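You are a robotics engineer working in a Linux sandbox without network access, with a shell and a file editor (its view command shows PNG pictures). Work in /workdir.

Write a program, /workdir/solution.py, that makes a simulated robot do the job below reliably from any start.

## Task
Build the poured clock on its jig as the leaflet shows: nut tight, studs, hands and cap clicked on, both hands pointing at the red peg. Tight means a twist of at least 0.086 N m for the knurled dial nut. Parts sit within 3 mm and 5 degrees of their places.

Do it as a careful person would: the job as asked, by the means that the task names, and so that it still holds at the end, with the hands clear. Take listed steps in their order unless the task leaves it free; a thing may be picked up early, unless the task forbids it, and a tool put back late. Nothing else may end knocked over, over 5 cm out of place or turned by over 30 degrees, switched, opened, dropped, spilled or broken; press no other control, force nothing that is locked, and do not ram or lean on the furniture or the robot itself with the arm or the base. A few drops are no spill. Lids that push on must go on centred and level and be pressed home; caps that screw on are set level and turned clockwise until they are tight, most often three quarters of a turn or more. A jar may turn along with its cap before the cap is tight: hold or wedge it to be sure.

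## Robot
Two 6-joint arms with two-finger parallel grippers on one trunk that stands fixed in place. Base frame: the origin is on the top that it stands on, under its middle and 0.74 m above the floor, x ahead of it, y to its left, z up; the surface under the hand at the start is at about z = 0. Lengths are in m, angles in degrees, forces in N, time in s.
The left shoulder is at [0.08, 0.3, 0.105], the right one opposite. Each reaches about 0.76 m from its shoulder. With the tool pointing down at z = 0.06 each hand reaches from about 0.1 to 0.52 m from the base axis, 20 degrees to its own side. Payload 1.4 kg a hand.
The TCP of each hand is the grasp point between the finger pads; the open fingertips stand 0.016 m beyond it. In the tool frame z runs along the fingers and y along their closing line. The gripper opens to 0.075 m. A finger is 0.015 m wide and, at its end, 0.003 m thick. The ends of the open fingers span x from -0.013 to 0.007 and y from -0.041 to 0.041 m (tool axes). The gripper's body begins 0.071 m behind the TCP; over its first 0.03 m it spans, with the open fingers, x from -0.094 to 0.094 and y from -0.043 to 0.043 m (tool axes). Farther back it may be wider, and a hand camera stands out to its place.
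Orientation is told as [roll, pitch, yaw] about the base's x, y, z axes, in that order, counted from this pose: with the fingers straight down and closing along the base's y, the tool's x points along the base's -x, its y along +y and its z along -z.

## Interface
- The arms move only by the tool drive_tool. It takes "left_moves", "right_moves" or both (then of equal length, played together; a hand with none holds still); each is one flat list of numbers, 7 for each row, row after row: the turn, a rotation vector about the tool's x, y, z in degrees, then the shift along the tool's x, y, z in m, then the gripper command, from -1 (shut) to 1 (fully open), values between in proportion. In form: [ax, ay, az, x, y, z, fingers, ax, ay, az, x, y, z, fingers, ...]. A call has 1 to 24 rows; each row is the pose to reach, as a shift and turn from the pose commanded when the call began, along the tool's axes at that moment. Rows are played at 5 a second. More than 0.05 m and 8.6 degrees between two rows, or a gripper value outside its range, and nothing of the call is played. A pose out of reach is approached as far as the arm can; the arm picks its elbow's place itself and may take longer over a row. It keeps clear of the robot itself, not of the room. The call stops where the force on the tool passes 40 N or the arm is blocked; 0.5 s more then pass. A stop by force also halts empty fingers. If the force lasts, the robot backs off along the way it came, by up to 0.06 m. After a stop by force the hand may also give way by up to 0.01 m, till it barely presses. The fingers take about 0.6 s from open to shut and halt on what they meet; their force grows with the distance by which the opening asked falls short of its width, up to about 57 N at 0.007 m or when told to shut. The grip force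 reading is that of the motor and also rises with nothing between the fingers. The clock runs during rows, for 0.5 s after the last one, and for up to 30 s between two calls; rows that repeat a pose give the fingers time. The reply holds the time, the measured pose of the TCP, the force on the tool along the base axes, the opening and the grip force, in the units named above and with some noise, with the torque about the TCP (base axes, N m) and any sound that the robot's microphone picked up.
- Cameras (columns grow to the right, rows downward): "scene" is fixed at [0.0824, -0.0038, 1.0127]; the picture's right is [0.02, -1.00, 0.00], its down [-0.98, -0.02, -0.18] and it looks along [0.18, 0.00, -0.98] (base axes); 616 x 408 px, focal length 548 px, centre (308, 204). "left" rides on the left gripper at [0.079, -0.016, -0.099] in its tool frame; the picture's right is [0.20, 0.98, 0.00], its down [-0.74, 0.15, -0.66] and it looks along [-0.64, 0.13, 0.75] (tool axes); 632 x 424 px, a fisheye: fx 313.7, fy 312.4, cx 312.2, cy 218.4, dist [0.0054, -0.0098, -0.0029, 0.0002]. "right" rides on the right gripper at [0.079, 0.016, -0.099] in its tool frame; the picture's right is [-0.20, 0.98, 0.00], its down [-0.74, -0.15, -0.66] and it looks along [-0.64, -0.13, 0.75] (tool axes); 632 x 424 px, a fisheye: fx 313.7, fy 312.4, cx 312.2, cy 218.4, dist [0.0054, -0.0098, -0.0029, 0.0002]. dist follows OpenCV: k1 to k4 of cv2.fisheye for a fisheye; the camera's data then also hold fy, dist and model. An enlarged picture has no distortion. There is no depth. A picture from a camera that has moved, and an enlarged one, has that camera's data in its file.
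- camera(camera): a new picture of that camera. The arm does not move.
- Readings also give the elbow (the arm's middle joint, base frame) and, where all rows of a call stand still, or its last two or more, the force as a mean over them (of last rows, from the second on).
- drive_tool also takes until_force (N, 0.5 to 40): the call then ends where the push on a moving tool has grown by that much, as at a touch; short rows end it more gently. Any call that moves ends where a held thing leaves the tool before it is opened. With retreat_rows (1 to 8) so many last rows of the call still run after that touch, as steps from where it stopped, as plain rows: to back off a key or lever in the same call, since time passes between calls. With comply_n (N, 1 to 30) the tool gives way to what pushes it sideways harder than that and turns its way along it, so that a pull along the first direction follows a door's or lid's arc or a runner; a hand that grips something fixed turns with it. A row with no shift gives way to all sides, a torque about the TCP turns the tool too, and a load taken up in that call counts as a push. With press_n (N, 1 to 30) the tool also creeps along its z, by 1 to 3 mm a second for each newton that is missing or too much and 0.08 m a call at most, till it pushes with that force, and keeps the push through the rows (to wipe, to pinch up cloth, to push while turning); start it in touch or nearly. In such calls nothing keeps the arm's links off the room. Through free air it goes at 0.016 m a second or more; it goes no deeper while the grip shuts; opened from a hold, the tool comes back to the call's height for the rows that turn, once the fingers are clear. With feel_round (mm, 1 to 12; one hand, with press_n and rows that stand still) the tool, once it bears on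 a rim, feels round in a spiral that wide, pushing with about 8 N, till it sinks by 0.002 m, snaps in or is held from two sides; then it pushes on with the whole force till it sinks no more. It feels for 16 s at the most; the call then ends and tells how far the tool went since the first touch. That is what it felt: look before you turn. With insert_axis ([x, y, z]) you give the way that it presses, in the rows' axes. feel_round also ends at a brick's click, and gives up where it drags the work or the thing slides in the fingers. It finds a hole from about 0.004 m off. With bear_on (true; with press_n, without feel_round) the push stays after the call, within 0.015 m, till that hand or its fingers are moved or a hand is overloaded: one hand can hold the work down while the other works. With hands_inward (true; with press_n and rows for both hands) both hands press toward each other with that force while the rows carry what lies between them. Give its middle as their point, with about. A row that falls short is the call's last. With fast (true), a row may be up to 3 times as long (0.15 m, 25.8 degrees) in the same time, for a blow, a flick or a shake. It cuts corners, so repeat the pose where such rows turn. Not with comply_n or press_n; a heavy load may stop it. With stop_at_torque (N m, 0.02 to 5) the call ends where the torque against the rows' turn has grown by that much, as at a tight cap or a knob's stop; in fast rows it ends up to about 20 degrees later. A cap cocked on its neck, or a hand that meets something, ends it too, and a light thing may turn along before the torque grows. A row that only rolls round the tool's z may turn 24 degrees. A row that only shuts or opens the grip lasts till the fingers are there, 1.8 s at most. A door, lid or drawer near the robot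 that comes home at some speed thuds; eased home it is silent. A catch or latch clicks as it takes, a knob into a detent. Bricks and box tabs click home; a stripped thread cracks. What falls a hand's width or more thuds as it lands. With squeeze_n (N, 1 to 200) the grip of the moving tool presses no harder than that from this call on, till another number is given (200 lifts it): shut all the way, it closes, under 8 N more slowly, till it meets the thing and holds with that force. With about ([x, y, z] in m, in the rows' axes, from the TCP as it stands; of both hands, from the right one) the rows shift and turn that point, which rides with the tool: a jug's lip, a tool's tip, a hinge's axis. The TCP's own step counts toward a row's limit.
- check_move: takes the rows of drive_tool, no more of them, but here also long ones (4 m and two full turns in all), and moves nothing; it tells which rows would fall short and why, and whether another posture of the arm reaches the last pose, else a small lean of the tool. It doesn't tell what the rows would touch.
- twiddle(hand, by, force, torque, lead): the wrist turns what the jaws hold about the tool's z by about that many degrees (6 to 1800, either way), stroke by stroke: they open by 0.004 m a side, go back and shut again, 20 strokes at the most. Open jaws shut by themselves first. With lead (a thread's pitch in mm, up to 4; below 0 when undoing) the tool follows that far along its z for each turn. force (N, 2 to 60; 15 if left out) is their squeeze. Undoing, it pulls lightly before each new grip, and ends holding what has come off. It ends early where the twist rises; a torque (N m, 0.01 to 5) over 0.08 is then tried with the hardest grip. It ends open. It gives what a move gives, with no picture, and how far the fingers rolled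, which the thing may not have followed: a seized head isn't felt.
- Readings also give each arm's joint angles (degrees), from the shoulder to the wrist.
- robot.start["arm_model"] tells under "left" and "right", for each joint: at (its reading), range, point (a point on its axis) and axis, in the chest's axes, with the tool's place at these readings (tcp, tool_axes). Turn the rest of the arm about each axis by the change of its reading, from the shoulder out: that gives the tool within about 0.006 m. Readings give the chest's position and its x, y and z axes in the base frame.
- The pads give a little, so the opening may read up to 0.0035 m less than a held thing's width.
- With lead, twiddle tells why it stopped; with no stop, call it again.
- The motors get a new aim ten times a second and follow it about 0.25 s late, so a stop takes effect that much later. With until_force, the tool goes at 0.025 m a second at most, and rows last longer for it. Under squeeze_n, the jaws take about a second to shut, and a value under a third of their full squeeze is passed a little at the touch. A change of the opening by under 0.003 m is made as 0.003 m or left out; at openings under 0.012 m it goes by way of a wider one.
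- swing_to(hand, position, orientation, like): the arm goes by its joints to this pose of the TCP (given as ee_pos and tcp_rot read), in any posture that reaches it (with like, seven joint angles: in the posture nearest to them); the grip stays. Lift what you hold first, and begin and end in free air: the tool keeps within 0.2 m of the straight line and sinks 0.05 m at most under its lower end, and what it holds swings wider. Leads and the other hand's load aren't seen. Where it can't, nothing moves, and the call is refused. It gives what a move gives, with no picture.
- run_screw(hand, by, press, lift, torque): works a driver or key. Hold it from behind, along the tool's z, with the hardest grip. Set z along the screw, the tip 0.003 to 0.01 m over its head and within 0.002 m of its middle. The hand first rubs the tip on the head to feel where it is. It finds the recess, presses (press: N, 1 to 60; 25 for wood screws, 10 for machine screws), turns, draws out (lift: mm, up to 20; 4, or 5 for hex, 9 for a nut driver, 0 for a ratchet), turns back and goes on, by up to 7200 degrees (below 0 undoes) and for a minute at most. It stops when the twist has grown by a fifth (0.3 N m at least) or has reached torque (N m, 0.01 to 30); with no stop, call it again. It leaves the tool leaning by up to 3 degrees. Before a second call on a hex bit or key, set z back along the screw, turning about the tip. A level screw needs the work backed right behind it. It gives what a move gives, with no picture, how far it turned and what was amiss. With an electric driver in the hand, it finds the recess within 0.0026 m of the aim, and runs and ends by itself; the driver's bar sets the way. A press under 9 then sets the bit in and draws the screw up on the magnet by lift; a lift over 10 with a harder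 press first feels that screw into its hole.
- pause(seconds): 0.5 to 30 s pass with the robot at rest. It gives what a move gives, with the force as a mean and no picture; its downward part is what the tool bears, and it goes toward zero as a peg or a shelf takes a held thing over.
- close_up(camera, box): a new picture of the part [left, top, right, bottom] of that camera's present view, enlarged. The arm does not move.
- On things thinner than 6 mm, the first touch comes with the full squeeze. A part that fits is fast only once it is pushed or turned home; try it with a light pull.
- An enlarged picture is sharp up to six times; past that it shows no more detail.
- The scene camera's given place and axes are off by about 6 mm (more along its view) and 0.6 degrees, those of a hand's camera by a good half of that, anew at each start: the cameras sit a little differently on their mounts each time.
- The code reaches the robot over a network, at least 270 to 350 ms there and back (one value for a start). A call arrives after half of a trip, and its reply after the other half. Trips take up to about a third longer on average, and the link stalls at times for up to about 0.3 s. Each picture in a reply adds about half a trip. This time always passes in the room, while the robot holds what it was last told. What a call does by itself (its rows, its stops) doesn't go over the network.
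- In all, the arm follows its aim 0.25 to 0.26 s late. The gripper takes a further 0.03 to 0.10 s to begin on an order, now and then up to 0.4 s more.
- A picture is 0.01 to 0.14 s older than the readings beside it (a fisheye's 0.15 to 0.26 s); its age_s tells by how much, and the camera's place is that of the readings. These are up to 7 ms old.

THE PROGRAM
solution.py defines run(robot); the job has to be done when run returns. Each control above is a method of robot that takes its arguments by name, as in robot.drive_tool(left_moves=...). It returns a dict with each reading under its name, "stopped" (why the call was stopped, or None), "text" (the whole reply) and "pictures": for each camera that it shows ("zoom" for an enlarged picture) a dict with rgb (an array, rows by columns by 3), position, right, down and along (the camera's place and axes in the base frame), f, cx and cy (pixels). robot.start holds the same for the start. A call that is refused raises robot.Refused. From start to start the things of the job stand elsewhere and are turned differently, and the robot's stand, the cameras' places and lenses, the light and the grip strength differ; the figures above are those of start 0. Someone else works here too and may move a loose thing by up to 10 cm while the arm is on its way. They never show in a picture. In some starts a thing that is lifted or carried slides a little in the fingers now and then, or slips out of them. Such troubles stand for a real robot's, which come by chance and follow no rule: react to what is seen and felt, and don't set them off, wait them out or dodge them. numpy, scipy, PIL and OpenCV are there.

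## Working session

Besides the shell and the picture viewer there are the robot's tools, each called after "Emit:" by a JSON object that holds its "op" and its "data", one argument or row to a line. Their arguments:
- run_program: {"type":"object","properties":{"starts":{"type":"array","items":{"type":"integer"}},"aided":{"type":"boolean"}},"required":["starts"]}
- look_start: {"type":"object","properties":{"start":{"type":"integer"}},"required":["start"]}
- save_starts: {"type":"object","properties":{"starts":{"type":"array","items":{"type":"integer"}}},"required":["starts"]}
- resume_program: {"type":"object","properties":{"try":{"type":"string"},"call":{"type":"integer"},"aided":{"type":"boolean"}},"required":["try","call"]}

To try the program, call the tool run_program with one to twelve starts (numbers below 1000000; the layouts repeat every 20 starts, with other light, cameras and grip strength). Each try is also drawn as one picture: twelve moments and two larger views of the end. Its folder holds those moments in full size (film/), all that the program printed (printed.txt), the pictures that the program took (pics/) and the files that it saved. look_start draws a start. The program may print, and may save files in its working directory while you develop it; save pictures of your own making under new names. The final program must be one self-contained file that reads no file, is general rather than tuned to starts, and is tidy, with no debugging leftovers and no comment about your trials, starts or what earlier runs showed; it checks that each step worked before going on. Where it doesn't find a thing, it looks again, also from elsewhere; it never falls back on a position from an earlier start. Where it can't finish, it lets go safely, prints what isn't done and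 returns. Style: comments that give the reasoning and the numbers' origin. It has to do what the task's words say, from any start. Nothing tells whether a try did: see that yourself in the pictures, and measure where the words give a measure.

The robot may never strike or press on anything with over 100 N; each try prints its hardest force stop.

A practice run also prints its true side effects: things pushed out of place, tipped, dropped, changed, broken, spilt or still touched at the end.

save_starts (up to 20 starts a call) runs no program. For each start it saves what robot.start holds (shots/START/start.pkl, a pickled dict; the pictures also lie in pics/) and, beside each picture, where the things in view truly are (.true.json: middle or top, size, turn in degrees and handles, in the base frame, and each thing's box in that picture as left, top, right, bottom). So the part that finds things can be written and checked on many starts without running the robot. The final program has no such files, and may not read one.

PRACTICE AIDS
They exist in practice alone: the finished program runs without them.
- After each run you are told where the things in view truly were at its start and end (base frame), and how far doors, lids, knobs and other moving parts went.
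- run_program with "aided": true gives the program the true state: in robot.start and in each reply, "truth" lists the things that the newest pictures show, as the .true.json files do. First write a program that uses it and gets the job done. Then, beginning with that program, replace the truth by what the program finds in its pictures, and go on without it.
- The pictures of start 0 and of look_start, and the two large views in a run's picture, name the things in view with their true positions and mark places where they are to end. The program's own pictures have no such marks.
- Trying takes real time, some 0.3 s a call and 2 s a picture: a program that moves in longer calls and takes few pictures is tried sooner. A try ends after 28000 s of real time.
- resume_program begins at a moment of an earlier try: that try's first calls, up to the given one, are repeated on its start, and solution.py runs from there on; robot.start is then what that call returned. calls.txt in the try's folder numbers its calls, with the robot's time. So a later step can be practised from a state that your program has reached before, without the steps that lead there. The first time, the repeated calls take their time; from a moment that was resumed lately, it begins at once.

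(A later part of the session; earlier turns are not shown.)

```bash
cd /workdir && cat src/a_core.py src/c_arm.py
```

```text
import itertools

import cv2
import numpy as np
from scipy.optimize import least_squares
from scipy.spatial.transform import Rotation

MM = 0.001
UP = np.array([0.0, 0.0, 1.0])
HANDS = ("right", "left")


class Trouble(Exception):
    """A step that cannot be finished."""


def note(*words):
    """Dev log (replaced in development)."""


# ---------------------------------------------------------------- geometry

def unit(v):
    v = np.asarray(v, float)
    return v / np.maximum(np.linalg.norm(v, axis=-1, keepdims=True), 1e-12)


def length(v):
    return float(np.linalg.norm(v))


def turn(vector):
    """Rotation matrix of a rotation vector in degrees."""
    return Rotation.from_rotvec(vector, degrees=True).as_matrix()


def turn_of(matrix):
    return Rotation.from_matrix(matrix).as_rotvec(degrees=True)


def wrap(angle, period=360.0):
    return (angle + period / 2) % period - period / 2


def heading(angle):
    return np.array([np.cos(np.radians(angle)), np.sin(np.radians(angle)), 0.0])


def bearing(v):
    return float(np.degrees(np.arctan2(v[1], v[0])))


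def flat(v, z=0.0):
    return np.array([v[0], v[1], z])


def skew(v):
    return np.cross(np.eye(3), np.asarray(v)[..., None, :])


class Pose:
    """A frame: place p and axes R (columns)."""

    def __init__(self, p=(0, 0, 0), R=None):
        self.p = np.array(p, float)
        self.R = np.eye(3) if R is None else np.array(R, float)

    def __matmul__(self, other):
        if isinstance(other, Pose):
            return Pose(self.p + self.R @ other.p, self.R @ other.R)
        return np.asarray(other, float) @ self.R.T + self.p

    def inv(self):
        return Pose(-self.R.T @ self.p, self.R.T)

    def moved(self, shift):
        return Pose(self.p + shift, self.R)

    def toward(self, other, part):
        return Pose(self.p + part * (other.p - self.p), turn(part * turn_of(other.R @ self.R.T)) @ self.R)


def about(point, vector):
    """The turn by a rotation vector round a point."""
    R = turn(vector)
    return Pose(point - R @ point, R)


FINGERS_DOWN = np.diag([-1.0, 1.0, -1.0])


def tool_axes(yaw, lean=0.0, roll=0.0):
    """Tool axes with the camera looking along yaw; lean swings the fingertips that way, roll to its left."""
    return turn([0, 0, yaw]) @ turn([0, -lean, 0]) @ turn([roll, 0, 0]) @ FINGERS_DOWN


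# ---------------------------------------------------------------- pictures

class Picture:
    """A picture with its lens and the pose of its camera (columns: right, down, along)."""

    def __init__(self, data):
        self.rgb = data["rgb"]
        axes = np.column_stack([data["right"], data["down"], data["along"]])
        self.given = Pose(data["position"], Rotation.from_matrix(axes).as_matrix())
        self.pose = self.given
        self.focal = np.array([data["f"], data.get("fy", data["f"])])
        self.centre = np.array([data["cx"], data["cy"]])
        self.dist = np.array(data["dist"]) if data.get("model") == "fisheye" else None
        self.size = np.array(self.rgb.shape[1::-1])

    def _stretch(self, angle):
        return 1 + sum(k * angle ** (2 * i + 2) for i, k in enumerate(self.dist))

    def pixels_of(self, v):
        """Pixels of directions in the camera's axes."""
        if self.dist is None:
            return self.centre + self.focal * v[..., :2] / np.maximum(v[..., 2:], 1e-4)
        off_axis = np.linalg.norm(v[..., :2], axis=-1, keepdims=True)
        angle = np.minimum(np.arctan2(off_axis, v[..., 2:]), 1.5)
        return self.centre + self.focal * angle * self._stretch(angle) * unit(v[..., :2])

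    def project(self, points):
        return self.pixels_of(self.pose.inv() @ points)

    def rays(self, pixels):
        """Unit directions, in the camera's axes, of pixels."""
        v = (np.asarray(pixels, float) - self.centre) / self.focal
        if self.dist is None:
            return unit(np.concatenate([v, np.ones_like(v[..., :1])], -1))
        angle = bent = np.linalg.norm(v, axis=-1, keepdims=True)
        for _ in range(6):
            angle = bent / self._stretch(angle)
        return np.concatenate([np.sin(angle) * unit(v), np.cos(angle)], -1)

    def on_level(self, pixels, z):
        """Where the pixels' rays meet the level z."""
        d = self.rays(pixels) @ self.pose.R.T
        return self.pose.p + d * (z - self.pose.p[2]) / np.minimum(d[..., 2:], -1e-3)

    def inside(self, pixels, margin=0):
        return np.all((pixels >= margin) & (pixels <= self.size - 1 - margin), axis=-1)


def sample(image, pixels):
    """Bilinear values of an image at an (n, m, 2) array of pixels."""
    return cv2.remap(image, np.asarray(pixels, np.float32), None, cv2.INTER_LINEAR, borderMode=cv2.BORDER_REPLICATE)


# ---------------------------------------------------------------- arm model

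JOINTS = [0, 1, 3, 4, 5, 6]  # the third of the seven readings is no joint on these arms

# Layout of an arm's error vector, and how large each kind is expected to be.
OFFSET, SAG, BASE_TURN, BASE_SHIFT, MOUNT_TURN, MOUNT_SHIFT = (
    slice(0, 6), slice(6, 12), slice(12, 15), slice(15, 18), slice(18, 21), slice(21, 24))
ERROR_SPREAD = np.r_[[2.5] * 6, 0.001, 0.05, 0.1, 0.2, 0.2, 0.2, 1.0, 1.0, 0.01, [15 * MM] * 3, [0.3] * 3, [5 * MM] * 3]
ERROR_MEAN = np.r_[[0.0] * 6, 0.0, 0.04, 0.08, 0.4, 0.5, 0.4, [0.0] * 12]


class ArmModel:
    """Kinematics of one arm, and the errors between its motors' readings and its true pose."""

    def __init__(self, spec, chest):
        self.axis = unit(np.array(spec["axis"])[JOINTS]) @ chest.R.T
        self.point = chest @ np.array(spec["point"])[JOINTS]
        self.home = np.array(spec["at"])[JOINTS]
        self.low, self.high = np.array(spec["range"])[JOINTS].T
        self.tool = chest @ Pose(spec["tcp"], Rotation.from_matrix(np.transpose(spec["tool_axes"])).as_matrix())
        self.errors = ERROR_MEAN.copy()

    def chain(self, q):
        """Axes, axis points and tool pose at the readings q."""
        turns = turn(self.axis * (q - self.home)[:, None])
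        moved, axes, points = Pose(), [], []
        for axis, point, R in zip(self.axis, self.point, turns):
            axes.append(moved.R @ axis)
            points.append(moved @ point)
            moved = moved @ Pose(point - R @ point, R)
        return np.array(axes), np.array(points), moved @ self.tool

    def correction(self, q, errors=None):
        """The small motion that takes the tool from where it is read to where it is."""
        errors = self.errors if errors is None else errors
        axes, points, tool = self.chain(q)
        # Rough link masses (kg); only the shape of the load matters, as the sag per N m is fitted.
        masses = [(1, 1.3, points[1:3].mean(0)), (2, 0.9, points[2:4].mean(0)), (3, 0.4, points[3:5].mean(0)),
                  (5, 1.0, tool @ [-0.043, 0, -0.11])]
        load = np.zeros(6)
        for last, mass, middle in masses:
            load[:last + 1] += np.sum(np.cross(middle - points, -9.8 * mass * UP) * axes, 1)[:last + 1]
        total = about(points[0], errors[BASE_TURN]).moved(errors[BASE_SHIFT])
        for point, R in zip(points, turn(axes * (errors[OFFSET] + errors[SAG] * load)[:, None])):
            total = total @ Pose(point - R @ point, R)
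        return total

    def camera(self, q, given, errors=None):
        """True pose of the hand camera from its given one."""
        errors = self.errors if errors is None else errors
        return self.correction(q, errors) @ given @ Pose(errors[MOUNT_SHIFT], turn(errors[MOUNT_TURN]))

    def solve(self, pose, q):
        """Readings that put the read tool at pose (Newton's method from q, limits ignored), or None."""
        q = np.array(q, float)
        for _ in range(40):
            axes, points, tool = self.chain(q)
            miss = np.r_[pose.p - tool.p, 0.2 * np.radians(turn_of(pose.R @ tool.R.T))]
            if length(miss) < 0.05 * MM:
                return q
            jacobian = np.c_[np.cross(axes, tool.p - points), 0.2 * axes].T
            step = np.degrees(np.linalg.solve(jacobian.T @ jacobian + 1e-6 * np.eye(6), jacobian.T @ miss))
            q += step / max(1.0, np.abs(step).max() / 20)
        return None

    def slack(self, q):
        """Degrees left to the nearest joint limit."""
        return -np.inf if q is None else float(np.minimum(q - self.low, self.high - q).min())


# ---------------------------------------------------------------- moving and looking

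FULL_OPENING = 0.075
CLEAR_LEVEL = 0.086  # the finished clock stands 78 mm high, and nothing near it is taller
# Outer corners of the open fingertips and of the gripper's body (tool frame), from the robot's description.
GRIPPER = np.array([*itertools.product((-0.013, 0.007), (-0.041, 0.041), [0.016]),
                    *itertools.product((-0.094, 0.094), (-0.043, 0.043), [-0.071])])
SWING = np.array([1, 1, -1, 1, 1, 1.3])  # how the joints share a shake


class Arm:
    """One arm, worked in true poses: the calibration is applied on the way to and from the robot."""

    def __init__(self, cell, hand):
        self.cell, self.hand = cell, hand
        start = cell.robot.start
        chest = Pose(start["chest position"], np.transpose(start["chest axes"]))
        self.model = ArmModel(cell.spec[hand], chest)
        self.side = 1 if hand == "left" else -1
        self.opening = FULL_OPENING  # as last commanded
        self.fix = Pose()  # from the calibrated tool frame to the frame of the fingers as the camera sees them
        self.aim = None  # the read pose last asked for; None where the robot has taken the measured one instead
        self.load = None  # what the fingers hold
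        self.make_up = 0.0  # the part of the last move's miss that the next one makes up

    def reading(self, name):
        return np.array(self.cell.readings[f"{self.hand}_{name}"])

    @property
    def q(self):
        return self.reading("joint angles")[JOINTS]

    @property
    def read_pose(self):
        R = Rotation.from_euler("xyz", self.reading("tcp_rot"), degrees=True).as_matrix()
        return Pose(self.reading("ee_pos"), R @ FINGERS_DOWN)

    @property
    def pose(self):
        return self.model.correction(self.q) @ self.read_pose @ self.fix

    @property
    def width(self):
        return float(self.reading("grip_width"))

    def aim_for(self, pose, q):
        """The read pose and joint readings at which the tool truly has this pose."""
        for _ in range(2):
            aim = self.model.correction(q).inv() @ pose @ self.fix.inv()
            found = self.model.solve(aim, q)
            if found is None:
                return aim, None
            q = found
        return aim, q

    def joints_for(self, pose):
        """Joint readings for a pose in the usual elbow-up posture, limits ignored; None if out of reach."""
        azimuth = bearing(pose.p - self.model.point[0])
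        roll = wrap(bearing(np.cross(pose.R[:, 1], UP)) - azimuth)
        return self.aim_for(pose, np.array([-self.side * azimuth, 15, 95, 60, 90, self.side * roll]))[1]

    def slack(self, pose):
        """Degrees from the nearest joint limit at this pose."""
        return self.model.slack(self.joints_for(pose))

    @property
    def fingers(self):
        return float(np.clip(2 * self.opening / FULL_OPENING - 1, -1, 1))

    def drive(self, rows, **options):
        reply = self.cell.call("drive_tool", **{self.hand + "_moves": [float(v) for v in rows]}, **options)
        if reply["stopped"] or "press_n" in options:
            self.aim = None
        return reply

    def go(self, *targets, opening=None, stride=0.035, touch=False, shake=0.0, **options):
        """Move in straight lines through the targets; the last call's reply is returned.

        touch: the move is meant to end against something.
        shake: degrees by which all joints swing to and fro, dying away over the last 14 rows. This works off
        their friction and play, and cuts the scatter at the fingertips from 1 mm to 0.3 mm.
        """
        if opening is not None:
            self.opening = opening
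        poses, last = [], self.pose
        for target in targets:
            poses += line(last, target, stride)
            last = target
        swings = np.zeros(len(poses))
        if shake:
            poses += [last] * (15 - min(len(poses), 9) if touch else 14)
            swings = np.r_[np.zeros(len(poses) - 15), shake * np.linspace(1, 0, 15) * (-1) ** np.arange(15)]
        for first in range(0, len(poses), 24):
            base = self.read_pose if self.aim is None else self.aim.toward(self.read_pose, self.make_up)
            q, rows = self.q, []
            for pose, swing in list(zip(poses, swings))[first:first + 24]:
                self.aim, found = self.aim_for(pose, q)
                q = q if found is None else found
                step = base.inv() @ self.aim
                if swing:
                    step = step @ self.model.chain(q)[2].inv() @ self.model.chain(q + swing * SWING)[2]
                rows += [*turn_of(step.R), *step.p, self.fingers]
            reply = self.drive(rows, **options)
            # Rows count from the commanded pose. A miss after a shake is a real offset and is made up in the next
            # move; otherwise it is mostly friction, and against a thing it is the push.
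            self.make_up = 0.0 if touch else 0.6 if shake else 0.3
            if reply["stopped"] or not touch and length(self.aim.p - self.read_pose.p) > 5 * MM:
                self.aim = None
                break
        return reply

    def raised(self, pose):
        """The pose straight above this one at which hand and load clear all things; it leans out if it must."""
        points = GRIPPER if self.load is None else np.vstack([GRIPPER, self.load.points])
        outward = np.cross(unit(flat(pose.p - self.model.point[0])), UP)
        for lean in (0, 4, 8, 13, 20):
            R = turn(outward * lean) @ pose.R
            high = Pose(flat(pose.p, max(pose.p[2], CLEAR_LEVEL - (points @ R[2]).min())), R)
            if self.slack(high) > 0:
                break
        return high

    def travel(self, target, opening=None, shake=0.0):
        """Go up, across and down to the target, turning the way round that the wrist allows."""
        for _ in range(3):
            first, last = self.raised(self.pose), self.raised(target)
            q = self.joints_for(last)
            if q is None:
                break
            expected = self.side * (q - self.q) @ [-1, 0, 0, 0, 0, 1]
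            change = last.R @ first.R.T
            twist = expected + wrap(bearing([change[0, 0] + change[1, 1], change[1, 0] - change[0, 1]]) - expected)
            untwisted = Pose(last.p, turn(-twist * UP) @ last.R)
            way = []
            for part in np.linspace(0, 1, int(abs(twist) / 60) + 2):
                between = first.toward(untwisted, part)
                way.append(Pose(between.p, turn(part * twist * UP) @ between.R))
            self.go(*way, target, opening=opening, shake=shake)
            if length(target.p - self.pose.p) < 8 * MM:
                return
        raise Trouble(f"the {self.hand} arm does not get to its place")

    def set_fingers(self, opening, rows=3, **options):
        self.opening = opening
        return self.drive(([0.0] * 6 + [self.fingers]) * rows, **options)

    def _placed(self, data):
        picture = Picture(data)
        picture.hand, picture.q = self.hand, self.q
        picture.pose = self.model.camera(picture.q, picture.given)
        picture.tool, picture.opening = self.pose, self.width
        return picture

    def picture(self):
        return self._placed(self.cell.call("camera", camera=self.hand)["pictures"][self.hand])

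    def view(self):
        """The hand camera's present view, for projecting only."""
        view = Picture(self.cell.lens[self.hand])
        view.pose = self.model.camera(self.q, self.read_pose @ self.cell.mount[self.hand])
        return view

    def close_up(self, points, margin=0.01):
        """An enlarged picture that shows the points with a margin (m) round them."""
        view, points = self.view(), np.atleast_2d(points)
        pixels = view.project(points)
        pad = margin * view.focal[0] / np.linalg.norm(points - view.pose.p, axis=1).min()
        middle, half = (pixels.min(0) + pixels.max(0)) / 2, max(np.ptp(pixels, axis=0).max() / 2 + pad, 45)
        half = min(half, view.size[1] / 2 - 1)
        middle = np.clip(middle, half, view.size - 1 - half)
        box = [int(v) for v in np.r_[middle - half, middle + half]]
        return self._placed(self.cell.call("close_up", camera=self.hand, box=box)["pictures"]["zoom"])


def line(start, end, stride):
    """Poses from start (left out) to end, in steps that drive_tool accepts."""
    steps = int(np.ceil(max(length(end.p - start.p) / stride, length(turn_of(end.R @ start.R.T)) / 7.0, 1)))
    return [start.toward(end, (i + 1) / steps) for i in range(steps)]


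class Cell:
    """The robot with its latest readings."""

    def __init__(self, robot):
        self.robot, self.readings, self.spec = robot, robot.start, robot.start["arm_model"]
        self.lens = robot.start["pictures"]
        self.arms = {hand: Arm(self, hand) for hand in HANDS}
        self.mount = {hand: arm.read_pose.inv() @ Picture(self.lens[hand]).given for hand, arm in self.arms.items()}

    def call(self, name, **arguments):
        reply = getattr(self.robot, name)(**arguments)
        if "left_ee_pos" in reply:
            self.readings = reply
        return reply
```

```bash
cd /workdir && cat src/d_fit.py src/e_parts.py src/f_survey.py
```

```text
# ---------------------------------------------------------------- fitting outlines to pictures

class Shape:
    """A part's edges in its own frame, given in mm.

    turned: upright bodies of revolution (x, y, [(radius, z), ...] from the bottom up);
    blocks: convex prisms (corners anticlockwise, bottom, top);
    rings: circles (x, y, radius, z) such as the mouths of holes; lines: open polylines;
    cushion: a square box with rounded edges (half width, height, radius), of which only the outline shows clearly.
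    """

    def __init__(self, turned=(), blocks=(), rings=(), lines=(), cushion=None, spacing=1.0):
        self.turned = [(np.array([x, y, 0]) * MM, np.array(profile) * MM) for x, y, profile in turned]
        self.blocks = [(np.array(corners) * MM, low * MM, high * MM) for corners, low, high in blocks]
        self.spacing = spacing * MM
        lines = [np.array(points) * MM for points in lines]
        for corners, low, high in self.blocks:
            lines += [np.array([(*c, z) for c in [*corners, corners[0]]]) for z in (low, high)]
            lines += [np.array([(*c, low), (*c, high)]) for c in corners]
        pieces = [self._along(a, b) for points in lines for a, b in zip(points, points[1:])]
        pieces += [self._ring(*np.array(ring) * MM) for ring in rings]
        # A blunt corner of a profile shows only where it is the outline: where just one of its faces is in sight.
        self.blunt, self.cones = [], []
        for axis, profile in self.turned:
            normals = np.vstack([(0, -1), unit(np.diff(profile, axis=0))[:, ::-1] * [1, -1], (0, 1)])
            self.cones += [(axis, *cone) for cone in zip(profile, profile[1:], normals[1:]) if cone[2][0] > 0.05]
            for corner, below, above in zip(profile, normals, normals[1:]):
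                ring = self._ring(*axis[:2], *corner)
                if below @ above < 0.65:
                    pieces.append(ring)
                else:
                    out = np.cross(ring[:, 3:], UP)
                    self.blunt.append((ring, *(out * normal[0] + UP * normal[1] for normal in (below, above))))
        self.sharp = np.vstack(pieces)
        self.points = np.vstack([self.sharp] + [ring for ring, _, _ in self.blunt])[:, :3]
        self.rounding = 0.0
        if cushion:
            half, height, self.rounding = np.array(cushion) * MM
            box = np.array([[-half, -half, 0], [half, half, height]])
            self.core = box + [[self.rounding], [-self.rounding]]
            ends = np.array(list(itertools.product(*self.core.T)))
            self.spine = np.vstack([self._along(a, b) for a, b in itertools.combinations(ends, 2) if sum(a != b) == 1])
            self.points = np.vstack([self.points, self.spine[:, :3] + self.rounding * np.sign(self.spine[:, :3] - box.mean(0))])
        self.bounds = np.array([self.points.min(0), self.points.max(0)])

    def _along(self, a, b):
        count = max(int(round(length(np.subtract(b, a)) / self.spacing)), 1)
        points = a + np.outer((np.arange(count) + 0.5) / count, np.subtract(b, a))
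        return np.c_[points, np.tile(unit(np.subtract(b, a)), (count, 1))]

    def _ring(self, x, y, radius, z):
        a = np.linspace(0, 2 * np.pi, max(int(2 * np.pi * radius / self.spacing), 8), endpoint=False)
        return np.c_[x + radius * np.cos(a), y + radius * np.sin(a), z + 0 * a, -np.sin(a), np.cos(a), 0 * a]

    def contains(self, points, skin):
        inside = np.zeros(points.shape[:-1], bool)
        x, y, z = np.moveaxis(points, -1, 0)
        for axis, profile in self.turned:
            radius = np.interp(z, profile[:, 1], profile[:, 0]) - skin
            inside |= (np.hypot(x - axis[0], y - axis[1]) < radius) & (z > profile[0, 1] + skin) & (z < profile[-1, 1] - skin)
        for corners, low, high in self.blocks:
            within = (z > low + skin) & (z < high - skin)
            for a, b in zip(corners, np.roll(corners, -1, 0)):
                along = unit(b - a)
                within &= along[0] * (y - a[1]) - along[1] * (x - a[0]) > skin
            inside |= within
        if self.rounding:
            inside |= np.linalg.norm(points - np.clip(points, *self.core), axis=-1) < self.rounding - skin
        return inside

    def hides(self, points, eye, skin=0.05 * MM):
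        """Which points the shape hides from the eye (own frame)."""
        return self.contains(sight_lines(points, eye, self.bounds + [[-MM], [MM]]), skin).any(1)

    def edges(self, eye):
        """Points and directions of the edges that show from eye (own frame)."""
        pieces = [self.sharp]
        for ring, below, above in self.blunt:
            sight = eye - ring[:, :3]
            pieces.append(ring[np.sum(sight * below, 1) * np.sum(sight * above, 1) < 0])
        for axis, low, high, normal in self.cones:
            toward = eye - axis
            cosine = (low[0] - normal[1] / normal[0] * (toward[2] - low[1])) / max(length(toward[:2]), 1e-6)
            for sign in (-1, 1) if abs(cosine) < 1 else ():
                out = heading(bearing(toward) + sign * np.degrees(np.arccos(cosine)))
                pieces.append(self._along(axis + low[0] * out + low[1] * UP, axis + high[0] * out + high[1] * UP))
        if self.rounding:
            out = self.rounding * unit(np.cross(self.spine[:, 3:], eye - self.spine[:, :3]))
            pieces += [self.spine + sign * np.c_[out, 0 * out] for sign in (1, -1)]
        edges = np.vstack(pieces)
        edges = edges[~self.hides(edges[:, :3], eye)]
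        return edges[:, :3], edges[:, 3:]


def sight_lines(points, eye, bounds):
    """Points along the way from each point to the eye, spread over the stretch that lies within a box."""
    way = unit(eye - points)
    crossings = (bounds[:, None] - points) / np.where(np.abs(way) < 1e-6, 1e-6, way)
    enter = np.maximum(crossings.min(0).max(1), 0.3 * MM)
    leave = np.maximum(crossings.max(0).min(1), enter)
    steps = enter[:, None] + (leave - enter)[:, None] * np.linspace(0, 1, 36) ** 1.5
    return points[:, None] + way[:, None] * steps[..., None]


# The fingers in the tool frame, measured in close-ups. The edge on the camera's side is straight, the tip is
# 10.5 mm wide, and the far edge ramps away at 39 degrees; they thicken from 2.5 mm at the tip.
TIP_Z, TIP_NEAR, TIP_FAR = 16 * MM, 6 * MM, -4.4 * MM


def behind_fingers(points, eye, opening, margin=0.5 * MM):
    """Which points the fingers or the gripper's body hide from the eye (tool frame)."""
    bounds = np.array([[-0.094, -0.06, -0.09], [0.013, 0.06, TIP_Z + margin]])
    x, y, z = np.moveaxis(sight_lines(points, eye, bounds), -1, 0)
    up = TIP_Z - z
    across = np.abs(y) - opening / 2
    thickness = 2.5 * MM + 0.17 * up + 0.15 * np.maximum(up - 0.025, 0)
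    finger = ((up > -margin) & (x < TIP_NEAR + margin) & (x > TIP_FAR - 0.8 * np.maximum(up, 0) - margin)
              & (across > -margin) & (across < thickness + margin))
    return (finger | ((z < margin - 0.071) & (x < 0.012 + margin) & (x > -0.094) & (np.abs(y) < 0.043 + margin))).any(1)


class Edges:
    """A picture prepared for outline fitting."""

    def __init__(self, picture):
        self.picture = picture
        self.image = cv2.GaussianBlur(np.sqrt(picture.rgb.astype(np.float32) + 8), (0, 0), 1.2)
        gx, gy = (cv2.Sobel(self.image, cv2.CV_32F, dx, 1 - dx, scale=0.125) for dx in (1, 0))
        xx, yy, xy = (gx * gx).sum(2), (gy * gy).sum(2), (gx * gy).sum(2)
        # The slope that counts as half an edge: well over the grain, which the flattest quarter of the picture shows.
        self.floor = max(4 * np.sqrt(np.percentile(xx + yy, 25)), 0.04)
        # Edge direction as a doubled angle, so that clutter averages out to nothing.
        self.field = np.dstack([xx - yy, 2 * xy]) / (xx + yy + self.floor ** 2)[..., None]
        self.blurred = {}

    def outline(self, shape, pose, hidden_by=()):
        """The shape's visible edge points in the base frame, their pixels and the edges' normals there."""
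        picture = self.picture
        points, directions = shape.edges(pose.inv() @ picture.pose.p)
        points, directions = pose @ points, directions @ pose.R.T
        pixels = picture.project(points)
        along = picture.project(points + 0.1 * MM * directions) - pixels
        keep = picture.inside(pixels, 4)
        if shape is not FINGER:
            keep &= ~behind_fingers(picture.tool.inv() @ points, picture.tool.inv() @ picture.pose.p, picture.opening)
        for other, where in hidden_by:
            keep &= ~other.hides(where.inv() @ points, where.inv() @ picture.pose.p, -0.4 * MM)
        return points[keep], pixels[keep], unit(along[keep])[:, ::-1] * [1, -1]

    def scores(self, pixels, normals, shifts, blur):
        """How well the outline lies along edges (0 for chance, near 1 for all of it) at each pixel shift."""
        if blur not in self.blurred:
            self.blurred[blur] = cv2.GaussianBlur(self.field, (0, 0), blur)
        doubled = np.c_[normals[:, 0] ** 2 - normals[:, 1] ** 2, 2 * normals[:, 0] * normals[:, 1]]
        found = sample(self.blurred[blur], shifts[:, None] + pixels)
        return np.einsum("snc,nc->s", found, doubled) / max(len(pixels), 1)

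    def offsets(self, pixels, normals, reach):
        """Pixels along each normal to the best edge near by, and how distinct that edge is (0 to 1)."""
        steps = np.arange(-reach - 1.5, reach + 2, 0.5)
        profile = sample(self.image, pixels[:, None] + normals[:, None] * steps[:, None])
        slope = np.linalg.norm(profile[:, 2:] - profile[:, :-2], axis=2)
        peaks = np.zeros_like(slope[:, 1:-1])
        middle = slope[:, 1:-1]
        is_peak = (middle >= slope[:, :-2]) & (middle >= slope[:, 2:])
        peaks[is_peak] = np.sqrt(middle[is_peak])
        best = np.argmax(peaks * np.exp(-0.7 * (steps[2:-2] / reach) ** 2), 1)
        rows = np.arange(len(best))
        before, top, after = (slope[rows, best + i] for i in range(3))
        refined = 0.25 * (before - after) / np.minimum(before - 2 * top + after, -1e-6)
        return steps[2:-2][best] + np.clip(refined, -0.25, 0.25), is_peak[rows, best] * top ** 2 / (top ** 2 + self.floor ** 2)


def nudged(pose, change):
    """A pose turned about its own origin (degrees) and shifted (mm), both along the base axes."""
    return Pose(pose.p + change[3:] * MM, turn(change[:3]) @ pose.R)


def search(edges, shape, poses, reach, hidden_by=()):
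    """Try each pose shifted level by up to reach; returns (score, pose) of each, best first."""
    picture, found = edges.picture, []
    for pose in poses:
        _, pixels, normals = edges.outline(shape, pose, hidden_by)
        if len(pixels) < 12:
            continue
        thinned = slice(None, None, max(len(pixels) // 120, 1))
        middle = picture.project(pose.p)
        radius = reach * picture.focal[0] / length(pose.p - picture.pose.p)
        step = max(int(round(radius / 22)), 2)
        grid = np.arange(-(radius // step), radius // step + 1) * step
        shifts = np.stack(np.meshgrid(grid, grid), -1).reshape(-1, 2)
        shifts = shifts[np.linalg.norm(shifts, axis=1) <= radius]
        scores = edges.scores(pixels[thinned], normals[thinned], shifts, step * 0.8)
        found.append((float(scores.max()), Pose(picture.on_level(middle + shifts[scores.argmax()], pose.p[2]), pose.R)))
    return sorted(found, key=lambda entry: -entry[0])


def refine(views, shape, pose, spread, hidden_by=(), reaches=(9, 6, 4, 3, 2.5), frame=np.eye(3)):
    """Least squares of a shape's pose on the edges of one or more pictures; returns (score, pose).

    spread: how far the pose may be off, in degrees about and mm along the axes of frame.
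    """
    basis = np.vstack([np.c_[frame, 0 * frame], np.c_[0 * frame, frame]]) * np.array(spread, float)
    first, state = pose, np.zeros(6)
    for reach in reaches:
        rows = []
        for edges in views:
            points, pixels, normals = edges.outline(shape, pose, hidden_by)
            if len(points) < 6:
                continue
            offsets, weights = edges.offsets(pixels, normals, reach)
            motions = [np.radians(np.cross(b[:3], points - pose.p)) + b[3:] * MM for b in basis.T]
            slope = [100 * np.sum((edges.picture.project(points + 0.01 * m) - pixels) * normals, 1) for m in motions]
            rows.append(np.c_[np.transpose(slope), offsets, weights])
        if not rows:
            return 0.0, pose
        rows, step = np.vstack(rows), np.zeros(6)
        slope, offsets, weights = rows[:, :6], rows[:, 6], rows[:, 7]
        for _ in range(6):
            # Neighbouring points err together, so each counts as if good to 2 pixels only.
            trust = weights / (1 + ((offsets - slope @ step) / (0.3 * reach)) ** 2) ** 2 / 2.0 ** 2
            step = np.linalg.solve(slope.T * trust @ slope + np.eye(6), slope.T * trust @ offsets - state)
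        state += step
        pose = nudged(first, basis @ state)
    outlines = [(edges, *edges.outline(shape, pose, hidden_by)[1:]) for edges in views]
    total = sum(len(pixels) * edges.scores(pixels, normals, np.zeros((1, 2)), 0.7)[0]
                for edges, pixels, normals in outlines if len(pixels))
    return float(total / max(sum(len(pixels) for _, pixels, _ in outlines), 12)), pose


# ---------------------------------------------------------------- the parts (mm, measured in close-ups)

def oblong(x0, x1, y0, y1):
    return [(x0, y0), (x1, y0), (x1, y1), (x0, y1)]


def drum(radius, bottom, top, x=0, y=0):
    return x, y, [(radius, bottom), (radius, top)]


# The outline of the two fingers, fully open: the tip's far edge on the inner face, and the outer edge on the camera's side.
FINGER = Shape(spacing=0.4, lines=[
    [(x, side * (37.5 + out), z) for x, out, z in points] for side in (1, -1) for points in (
        [(5.6, 0, 15.7), (-4.4, 0, 16), (-15.7, 0, 4.6)],
        [(6, 1.2, 16), (6, 2.1, 16.1), (6, 2.8, 15.2), (6, 5.3, 1), (6, 6.4, -5)])])

# Every part's frame has its origin on its axis, at its underside (a stud's: under its head).
STUD_HOLES = [(60.2, 0), (0, 60.2), (-60.2, 0), (0, -60.2)]
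PEG_RADIUS = 79.3
FACE = Shape([drum(89.9, 0, 5)], rings=[(x, y, radius, 5) for x, y in [(0, 0), (PEG_RADIUS, 0)] + STUD_HOLES
                                      for radius in (4.3, 7.4)])
HOLE = Shape(rings=[(0, 0, 4.3, 0), (0, 0, 7.4, 0)], spacing=0.5)
# From the bottom up: the threaded bush, the hour pipe, the minute arbor and the cap's pin, each with a chamfer.
SHAFT_PROFILE = [(4, 16), (4, 33.2), (3.3, 34), (2.75, 34), (2.75, 40.6), (2, 41.7), (1.8, 41.7), (1.8, 48.6),
                 (1.25, 49.5), (1, 49.5), (1, 53.7), (0.45, 54.5)]
MOVEMENT = Shape([(0, 0, SHAFT_PROFILE)], cushion=(28, 16, 2.5), spacing=0.8)
SHAFT = Shape([(0, 0, SHAFT_PROFILE)], spacing=0.4)
JIG = Shape([drum(7.8, 18, 38, x, y) for x in (50, -50) for y in (50, -50)] + [drum(3, 18, 42, PEG_RADIUS)],
            [(oblong(-89.8, 89.8, -74.6, 74.6), 0, 18)]
            + [(oblong(-33, 33, *sorted((29 * s, 33 * s))), 18, 26) for s in (1, -1)]
            + [(oblong(*sorted((29 * t, 33 * t)), *sorted((14 * s, 29 * s))), 18, 26) for s in (1, -1) for t in (1, -1)],
            spacing=2)
WASHER = Shape([drum(14, 0, 4)], rings=[(0, 0, 4.55, 4)], spacing=0.7)
NUT = Shape([drum(10.8, 0, 8)], rings=[(0, 0, 4.35, 8)], spacing=0.7)
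CAP = Shape([(0, 0, [(6.1, 0), (6.1, 7.8), (5, 9.1), (3, 10)])], spacing=0.5)
STUD = Shape([(0, 0, [(2.6, -4.5), (3.85, -2.5), (3.85, 0), (7, 0), (7, 7.7), (4.6, 9.6)])], spacing=0.5)
HOUR, MINUTE = (Shape([drum(7.5, 0, 7.6)], [([(6.5, -3), (waist, -half), (tip, 0), (waist, half), (6.5, 3)], 0, 2)],
                      [(0, 0, bore, 7.6)], spacing=0.7)
                for waist, half, tip, bore in [(32.2, 5.5, 45.8, 2.95), (47.6, 4, 67.6, 2.05)])


# ---------------------------------------------------------------- the survey

# Views for the right hand, mirrored for the left: x, y, z (m), then yaw, lean and roll (degrees). They cover the
# table and vary every joint. The fingertips stay over 90 mm high, as the arms are not calibrated yet.
SURVEY = [(0.33, -0.25, 0.12, 0, 25, 0), (0.33, -0.27, 0.13, 0, 0, -25), (0.28, -0.31, 0.12, -85, 0, 0),
          (0.25, -0.33, 0.15, -85, 30, 0), (0.21, -0.38, 0.15, 0, 0, 0), (0.20, -0.20, 0.15, 0, 0, 0),
          (0.29, -0.25, 0.11, 0, 0, 0), (0.30, -0.22, 0.12, 90, 0, 0), (0.26, -0.20, 0.15, 100, 30, 0),
          (0.30, 0.0, 0.115, 110, 5, 0), (0.31, 0.02, 0.12, 50, 30, 0), (0.29, 0.0, 0.115, 0, 5, 0),
          (0.28, -0.02, 0.115, -45, 0, 0)]


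def view_pose(arm, x, y, z, yaw, lean, roll):
    flip = -arm.side
    return Pose([x, flip * y, z], tool_axes(flip * yaw, lean, flip * roll))


def park(arm):
    arm.travel(view_pose(arm, 0.22, -0.42, 0.12, -30, 15, 0))


def survey(cell):
    """Calibrate both arms on the table's own marks; returns the pictures, with their cameras' fitted poses."""
    pictures = []
    for arm in cell.arms.values():
        for view in SURVEY:
            arm.travel(view_pose(arm, *view), shake=0.3)
            pictures.append(arm.picture())
        park(arm)
    miss = adjust_bundle(pictures, {hand: arm.model for hand, arm in cell.arms.items()}, tracks_between(pictures))
    note("bundle miss", miss)
    for arm in cell.arms.values():
        arm.aim = None
        views = [Edges(arm.close_up(arm.pose @ [0, side * 0.0385, 0.01], 0.014)) for side in (1, -1)]
        score, fingers = refine(views, FINGER, arm.pose, [0.1, 0.1, 0.1, 3, 3, 3], reaches=(30, 20, 14, 9, 6, 4, 3, 2.5))
        arm.fix = arm.pose.inv() @ fingers
        note(arm.hand, "fix", score, arm.fix.p * 1000)
    return pictures
```

```bash
cd /workdir && cat dev.py ecommon.py e6.py e9.py e12.py e13.py lib.py tr.py
```

```text
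# development hooks, appended after the sources
import pickle as _pk, time as _time, os as _os, re as _re
np.set_printoptions(precision=2,suppress=True,linewidth=200)
_dbg=open('dbg.txt','a'); _N=[0]; _CELL=[None]; _P=[0]
def _fmt(w):
    return f'{w:.2f}' if isinstance(w,float) else str(w)
def note(*w): _dbg.write(f'[{_N[0]}] '+' '.join(map(_fmt,w))+'\n'); _dbg.flush()
_call=Cell.call
_log=open('calls.log','a')
def _logged(self,name,**k):
    _CELL[0]=self; t=_time.time(); r=_call(self,name,**k); _N[0]+=1
    if 'truth' in r and r['truth']: self.truth=r['truth']
    o={a:b for a,b in k.items() if not a.endswith('_moves')}
    hs=[h for h in HANDS if h+'_moves' in k or k.get('hand')==h]
    s=f"{_N[0]} {name} {o} "
    for h in hs:
        a=self.arms[h]; m=k.get(h+'_moves')
        s+=f"{h[0]} rows={len(m)//7 if m else 0} last={np.array(m[-7:])*[1,1,1,1e3,1e3,1e3,1] if m else ''} -> p={a.pose.p*1000} z={a.pose.R[:,2]*57.3} F={a.reading('wrist_force')} T={a.reading('ft_torque')} w={a.width*1000:.1f} gf={a.reading('finger_force')} "
    extra=[l for l in r['text'].split('\n') if not _re.match(r'(left|right|chest|clock)[_ :]|taken|[\d.]+ times',l)]
    _log.write(s+f"t={r.get('clock')} wall={_time.time()-t:.1f} stopped={r['stopped']} {extra if extra else ''}\n"); _log.flush()
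    return r
Cell.call=_logged
_placed0=Arm._placed
def _placed1(self,data):
    p=_placed0(self,data); p.n=_N[0]; p.width=self.width
    _os.makedirs('pk',exist_ok=True); _pk.dump(dict(data=data,pose=(p.pose.p,p.pose.R),tool=(p.tool.p,p.tool.R),hand=p.hand,q=p.q,width=p.width,truth=getattr(self.cell,'truth',None)),open(f'pk/{_N[0]:04d}.pkl','wb'))
    return p
Arm._placed=_placed1
_refine0=refine
def refine(views,shape,pose,spread,hidden_by=(),**k):
    sc,P=_refine0(views,shape,pose,spread,hidden_by,**k)
    for v in views:
        p=v.picture
        if hasattr(p,'n'):
            p.ov=getattr(p,'ov',[])+[v.outline(shape,P,hidden_by)[1]]; _pk.dump(p.ov[-4:],open(f'pk/{p.n:04d}.ov','wb'))
    nm=[a for a,b in globals().items() if b is shape and a.isupper()]
    note('  fit',nm[0] if nm else '?',[getattr(v.picture,'n','') for v in views],sc,P.p*1000,turn_of(P.R),'d',(P.p-pose.p)*1000)
    return sc,P
def setup(robot):
    c=Cell(robot); E=_pk.load(open('/workdir/err6.pkl','rb'))
    for h in HANDS:
        a=c.arms[h]; a.model.errors=E[h]
        V=[Edges(a.close_up(a.pose@[0,s*.0385,.01],.014)) for s in(1,-1)]
        sc,P=refine(V,FINGER,a.pose,[.1,.1,.1,3,3,3],reaches=(30,20,14,9,6,4,3,2.5))
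        a.fix=a.pose.inv()@P; note(h,'fix',sc,a.fix.p*1000,turn_of(a.fix.R))
    return c,c.arms['right'],c.arms['left']
def grip_pose(part,yaw,lean,height,ahead=4*MM):
    R=tool_axes(yaw,lean); return Pose(part.p+UP*height-heading(yaw)*ahead-R@[TIP_NEAR,0,TIP_Z],R)
def travel(a,T,level=.098,**k):
    z=max(level,T.p[2]); h=a.pose
    a.go(Pose(flat(h.p,max(h.p[2],level)),h.R),Pose(flat(T.p,z),T.R),T,**k)
def corners(shape,pose): return pose@shape.points[::5]
def fit(a,shape,pose,reach,spread,pts=None,hidden_by=(),e=None):
    e=e or Edges(a.close_up(corners(shape,pose) if pts is None else pts,reach+.002))
    pose=search(e,shape,[pose],reach,hidden_by)[0][1]
    return refine([e],shape,pose,spread,hidden_by)
def pick(a,shape,pose,yaw,lean,height,width,top,squeeze,ahead=4*MM,spread=(0,0,0,3,3,0),free=False):
    G=grip_pose(pose,yaw,lean,height,ahead)
    travel(a,G.moved(UP*(top+.008)),opening=min(width+.012,.075))
    y0=bearing(pose.R[:,0]); sc,pose=fit(a,shape,pose,.006,spread); yaw+=wrap(bearing(pose.R[:,0])-y0)
    G=grip_pose(pose,yaw,lean,height,ahead)
    a.go(G.moved(UP*.003),stride=.008); a.go(G,shake=.3); note('miss',(a.pose.p-G.p)*1000)
    sc,pose=fit(a,shape,pose,.002,spread)
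    a.set_fingers(0,7,squeeze_n=squeeze)
    sc,pose=fit(a,shape,pose,.002,spread); held=a.pose.inv()@pose; note('held',held.p*1000)
    a.go(a.pose.moved(UP*.012),stride=.004)
    sc,pose=refine([Edges(a.close_up(corners(shape,a.pose@held),.004))],shape,a.pose@held,[2,2,1,1,1,.3]); held=a.pose.inv()@pose; note('held',held.p*1000)
    return held
import copy
def save(c,name,**k):
    st=dict(k,arms={h:{x:v for x,v in a.__dict__.items() if x!='cell'} for h,a in c.arms.items()},spec=c.spec,lens=c.lens,mount=c.mount,n=_N[0])
    def enc(o):
        if isinstance(o,Pose): return ('Pose',o.p,o.R)
        if isinstance(o,ArmModel): return ('Model',enc(o.__dict__))
        if isinstance(o,dict): return {a:enc(b) for a,b in o.items()}
        return o
    _pk.dump(enc(st),open(f'/workdir/st_{name}.pkl','wb')); note('SAVED',name,_N[0])
def restore(robot,name):
    def dec(o):
        if isinstance(o,tuple) and isinstance(o[0],str) and o[0]=='Pose': return Pose(o[1],o[2])
        if isinstance(o,tuple) and isinstance(o[0],str) and o[0]=='Model': m=ArmModel.__new__(ArmModel); m.__dict__=dec(o[1]); return m
        if isinstance(o,dict): return {a:dec(b) for a,b in o.items()}
        return o
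    st=dec(_pk.load(open(f'/workdir/st_{name}.pkl','rb'))); c=Cell.__new__(Cell); c.robot=robot; c.readings=robot.start; c.spec,c.lens,c.mount=st['spec'],st['lens'],st['mount']; c.arms={}
    for h in HANDS: a=c.arms[h]=Arm.__new__(Arm); a.__dict__=st['arms'][h]; a.cell=c
    _N[0]=st['n']; return c,c.arms['right'],c.arms['left'],st
def line_up(a,shape,held,target,where,seat,height,pts,tries=5,within=.35*MM,spread=(0,0,0,1.5,1.5,.3),hspread=(1,1,.5,.5,.5,.2),also=()):
    for i in range(tries):
        e=Edges(a.close_up(np.vstack([corners(shape,a.pose@held),where@np.array(pts)*MM if 0 else where@(np.array(pts)*MM)]),.004))
        sc,P=refine([e],shape,a.pose@held,hspread,[(target,where),*also]); held=a.pose.inv()@P
        hid=[(shape,P),*also]
        where=search(e,target,[where],.002,hid)[0][1]; sc,where=refine([e],target,where,spread,hid)
        T=seat(where)@held.inv(); miss=(T.p-a.pose.p)[:2]; note('lineup',miss*1000,(a.pose.p-T.p)[2]*1000,turn_of(T.R@a.pose.R.T))
        if length(miss)<within: break
        a.go(T.moved(UP*height),shake=.4)
    return held,where,T
def lower(a,T,steps,past=.002,shake=0):
    for h in steps:
        a.go(T.moved(UP*h),stride=.001 if shake else .002,touch=True,shake=shake); shake=0; note('at',h*1000,(a.pose.p-T.p)*1000,a.reading('wrist_force'))
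        if a.pose.p[2]-T.p[2]>h+.003: return False
    a.go(T.moved(-UP*past),stride=.002,touch=True); note('end',(a.pose.p-T.p)*1000,a.reading('wrist_force')); return True
def release(a,w,up):
    a.go(a.pose,touch=True); a.set_fingers(w,4); a.go(a.pose.moved(UP*up),stride=.01)
exec(open('/workdir/ecommon.py').read())
def face_grip(face,k,s,w,lean=35,d=.0028):
    a=bearing(face.R[:,0])+90*k; Rt=tool_axes(a+90*s,lean); t=np.tan(np.radians(lean))
    mid=face.p+heading(a)*(.062+w/2)+UP*(.005-d)-heading(a+90*s)*d*(1/t-t)/2
    return Pose(mid-Rt@[.006,0,.016],Rt)
def run(robot):
    c,R,L=setup(robot)
    jig=Pose([.3128,-.0023,0])
    held=pick(R,MOVEMENT,Pose([.370,-.418,0],turn([0,0,-15])),75,15,.004,.056,.02,30,spread=(0,0,3,3,3,.7))
    seat=lambda j:j@Pose([0,0,.018])
    travel(R,(seat(jig)@held.inv()).moved(UP*.012),shake=.4)
    held,jig,T=line_up(R,MOVEMENT,held,JIG,jig,seat,.012,[(50,50,20),(-50,-50,20),(50,-50,20),(-50,50,20)],spread=(0,0,1,2,2,.5),within=.0005)
    lower(R,T,[.005],shake=.3)
    release(R,.066,.04)
    e=Edges(R.close_up(jig.p+UP*.03,.05)); sc,jig=refine([e],JIG,jig,(0,0,1,2,2,.5),[(MOVEMENT,seat(jig))])
    sc,mov=fit(R,MOVEMENT,seat(jig),.002,(0,0,1,2,2,.0),hidden_by=[(JIG,jig)],e=e); off=jig.inv()@mov
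    held=pick(R,WASHER,Pose([.307,-.253,.016]),20,15,.0,.028,.004,10)
    seat=lambda m:Pose(m@[0,0,.016],turn([0,0,30]))
    travel(R,(seat(mov)@held.inv()).moved(UP*.043),shake=.4)
    held,mov,T=line_up(R,WASHER,held,MOVEMENT,mov,seat,.043,[(0,0,14),(0,0,55)],tries=2,within=.0015)
    R.go(T.moved(UP*.021),stride=.004,shake=.3)
    held,mov,T=line_up(R,WASHER,held,MOVEMENT,mov,seat,.021,[(0,0,14),(0,0,55)])
    lower(R,T,[.015,.005],.001,shake=.3)
    release(R,.038,.045)
    travel(R,Pose([.22,-.42,.11],tool_axes(-30,15)))
    # face
    face=Pose([.3085,.2282,.031],turn([0,0,-8.8])); k,s=3,1
    G=face_grip(face,k,s,.031); L.go(G.moved(UP*.06),opening=.031)
    sc,face=fit(L,FACE,face,.004,[.2,.2,2,3,3,1],pts=face@np.array([[0,-.09,0],[0,0,0],[.06,0,0],[-.06,0,0]]))
    L.settle(face_grip(face,k,s,.031).moved(UP*.006))
    e=Edges(L.close_up(face@np.array([[0,-.09,0],[0,-.06,0],[0,0,0],[-.06,0,0]]),.012)); sc,face=refine([e],FACE,face,[.1,.1,.3,2,2,.5])
    G=face_grip(face,k,s,.031); L.go(G.moved(-UP*.001),stride=.001,touch=True,shake=.3); note('miss',(L.pose.p-G.p)*1000)
    L.set_fingers(0,8,squeeze_n=35)
    held=L.pose.inv()@face; L.go(L.pose.moved(UP*.015),stride=.003)
    e=Edges(L.close_up(corners(FACE,L.pose@held),.004)); P=search(e,FACE,[L.pose@held],.004)[0][1]; sc,P=refine([e],FACE,P,[1,1,1,2,2,1]); held=L.pose.inv()@P
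    seat=lambda j:Pose((j@off)@[0,0,.02],j.R)
    T=seat(jig)@held.inv(); travel(L,T.moved(UP*.040),level=T.p[2]+.042,stride=.02,shake=.4)
    pts=[(-50,50,20),(-50,-50,20),(-90,75,18),(-90,-75,18)]
    held,jig,T=line_up(L,FACE,held,JIG,jig,seat,.04,pts,tries=2,within=.0015,spread=(0,0,1,2,2,.5),also=[(MOVEMENT,jig@off)])
    L.go(T.moved(UP*.017),stride=.003,shake=.3)
    held,jig,T=line_up(L,FACE,held,JIG,jig,seat,.017,pts,tries=3,within=.0005,spread=(0,0,1,2,2,.5),also=[(MOVEMENT,jig@off)])
    e=Edges(L.close_up(jig.p+UP*.062,.012)); refine([e],FACE,L.pose@held,[0,0,0,1,1,.2],[(SHAFT,jig@off)]); refine([e],SHAFT,jig@off,[0,0,0,1,1,.2],[(FACE,L.pose@held)])
    lower(L,T,[.011,.005],.002,shake=.3); L.close_up(corners(FACE,L.pose@held),.004)
    release(L,.031,.05); L.close_up(corners(FACE,seat(jig)),.004)
    travel(L,Pose([.22,.42,.11],tool_axes(30,15)))
    save(c,'face',mov=jig@off,jig=jig)
exec(open('/workdir/ecommon.py').read())
def run(robot):
    c,R,L,st=restore(robot,'nut1'); mov,jig,nut=st['mov'],st['jig'],st['nut']
    def tq():
        F,T=R.reading('wrist_force'),R.reading('ft_torque'); P=R.pose
        return F,T, float((T+np.cross(P.R@[.043,0,0],F))[2])
    def G(y): return grip_pose(Pose(flat(nut.p,.043)),y,0,.002,6*MM)
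    def stroke(y0,y1,**k):
        return R.go(*[G(y) for y in np.linspace(y0,y1,int(abs(y1-y0)/6.9)+2)[1:]],**k)
    def look():
        nonlocal nut,mov
        e=Edges(R.close_up(mov@[0,0,.035],.018))
        mov=search(e,SHAFT,[Pose(flat(mov.p,z*MM),mov.R) for z in (17.5,18,18.5,19,19.5,20)],.002,[(NUT,nut)])[0][1]; sc,mov=refine([e],SHAFT,mov,[0,0,0,1,1,1],[(NUT,nut)])
        nut=search(e,NUT,[Pose(mov@[0,0,z*MM]) for z in np.arange(23,30,.5)],.0003,[(SHAFT,mov)])[0][1]
        sc,nut=refine([e],NUT,nut,[0,0,0,.1,.1,1],[(SHAFT,mov)]); note('nut height',(nut.p-mov.p)[2]*1000)
    R.set_fingers(.030,4); look(); stroke(-28,140); y=140; R.go(G(y),shake=.3); look(); R.go(G(y),shake=.3); R.set_fingers(0,7,squeeze_n=30)
    for i in range(40):
        y-=4
        r=R.go(G(y),touch=True); note('turn',y,bearing(R.pose.R@[-1,0,0]),R.pose.p*1000,*tq(),R.width*1000,r['stopped'])
        if i%5==0: R.close_up(mov@[0,0,.035],.018)
    R.set_fingers(.030,4); look()
exec(open('/workdir/ecommon.py').read())
def run(robot):
    c,R,L,st=restore(robot,'nut1'); _N[0]=424; R.aim=None; R.opening=.025
    mov=Pose([.3125,-.0025,.018]); shape,P,yaw,w,h,z,top=(CAP,Pose([.292,-.3005,.009]),20,.012,.002,.0495,.0545)
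    held=pick(R,shape,P,yaw,15,h,w,.009,45,spread=(0,0,3,3,3,0))
    seat=lambda m:Pose(m@[0,0,z]); up=top-z+.002
    travel(R,(seat(mov)@held.inv()).moved(UP*(up+.003)),level=.102,shake=.4)
    also=[(HOUR,Pose(mov@[0,0,.034])),(MINUTE,Pose(mov@[0,0,.0417]))]
    save(c,'cap0',held=held)
    for i,off in enumerate([(0,0),(0,0),(0,0),(.8,0),(-.8,0),(0,.8),(0,-.8),(1.4,0),(0,1.4),(-1.4,0)]):
        held,mov,T=line_up(R,shape,held,SHAFT,mov,seat,up,[(0,0,40),(0,0,55)],tries=1,within=1,also=also,spread=(0,0,0,1.5,1.5,0),hspread=(1,1,.5,.5,.5,0))
        T=T.moved(np.r_[off,0]*MM); R.make_up=.4
        R.go(T.moved(UP*.001),stride=.0015,touch=True); a=(R.pose.p-T.p)*1000,R.reading('wrist_force')[2]
        R.go(*[T.moved(UP*.001+heading(90*j)*.003*(1-j/22)) for j in range(23)],touch=True)
        note('rest',off,*a,(R.pose.p-T.p)*1000,R.reading('wrist_force'))
        if i==0: R.close_up(mov@[0,0,z],.014)
        R.go(T.moved(UP*(up+.001)),stride=.002,touch=True); R.go(T.moved(UP*up-np.r_[off,0]*MM),shake=.4)
exec(open('/workdir/ecommon.py').read())
def run(robot):
    c=Cell(robot); P=survey(c); n=int(_os.getcwd().split('start')[-1])
    _os.makedirs('/workdir/sv',exist_ok=True)
    _pk.dump(dict(poses={p.n:(p.pose.p,p.pose.R) for p in P},dir=_os.getcwd(),errors={h:a.model.errors for h,a in c.arms.items()},fix={h:(a.fix.p,a.fix.R) for h,a in c.arms.items()}),open(f'/workdir/sv/{n}.pkl','wb'))
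import glob,pickle,sys,os
exec(''.join(open(f).read() for f in sorted(glob.glob('/workdir/src/*.py'))))
np.set_printoptions(precision=2,suppress=True,linewidth=200)
def note(*w): print(*[f'{x:.2f}' if isinstance(x,float) else x for x in w])
from mont import mont
def rundir(r=None):
    return sorted(glob.glob('/workdir/runs/*' if r is None else f'/workdir/runs/{int(r):03d}_*'))[-1]
def load(r,n=None):
    if n is None: return [load(r,int(os.path.basename(f)[:4])) for f in sorted(glob.glob(rundir(r)+'/pk/*.pkl'))]
    d=pickle.load(open(f'{rundir(r)}/pk/{n:04d}.pkl','rb')); p=Picture(d['data']); p.pose=Pose(*d['pose']); p.tool=Pose(*d['tool'])
    p.hand=d['hand']; p.q=d['q']; p.width=p.opening=d['width']; p.n=n; p.truth=d['truth']; return p
def bgr(p,gamma=1,label=True):
    im=(255*(p.rgb[:,:,::-1]/255.)**gamma).astype(np.uint8).copy()
    if label and hasattr(p,'n'): cv2.putText(im,str(p.n),(5,22),0,0.8,(0,255,255),2)
    return im
def dots(im,uv,col=(0,255,0),r=1):
    for u in np.reshape(uv,(-1,2)):
        if np.all(np.abs(u)<5000): cv2.circle(im,tuple(int(round(x*16)) for x in u),int(r*16),col,-1,cv2.LINE_AA,4)
    return im
def overlay(p,items,gamma=1,im=None):
    im=bgr(p,gamma) if im is None else im; e=Edges(p)
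    for it in items: dots(im,e.outline(*it)[1])
    return im
class FakeRobot:
    def __init__(s,n=6): s.start=pickle.load(open(f'/workdir/shots/{n}/start.pkl','rb'))
import json,sys,pickle
def truth(i):
    out=[]
    for c in ['scene','right','left']:
        for t in json.load(open(f'shots/{i}/pics/000_{c}.true.json'))['things']:
            if not any(o['name']==t['name'] and o['centre']==t['centre'] for o in out): out.append(t)
    return out
if __name__=='__main__':
  for i in range(20):
    print('---',i)
    s=''
    for t in sorted(truth(i),key=lambda t:t['name']):
        n=t['name']
        if 'shirt' in n or 'shorts' in n: continue
        n={'clock jig':'jig','clock movement':'mov','rubber washer':'wash','poured clock face':'face','knurled dial nut':'nut','hour stud':'stud','short hour hand':'hour','long minute hand':'min','centre cap':'cap','clock parts board':'pb','clock face board':'fb'}.get(n,n)
        s+=f"{n}({t['centre'][0]*1000:.0f},{t['centre'][1]*1000:.0f},{t['centre'][2]*1000:.0f} y{t.get('yaw',0):.0f}"+(f" T{t['tilt']}" if t.get('tilt') else '')+") "
    print(s)
```

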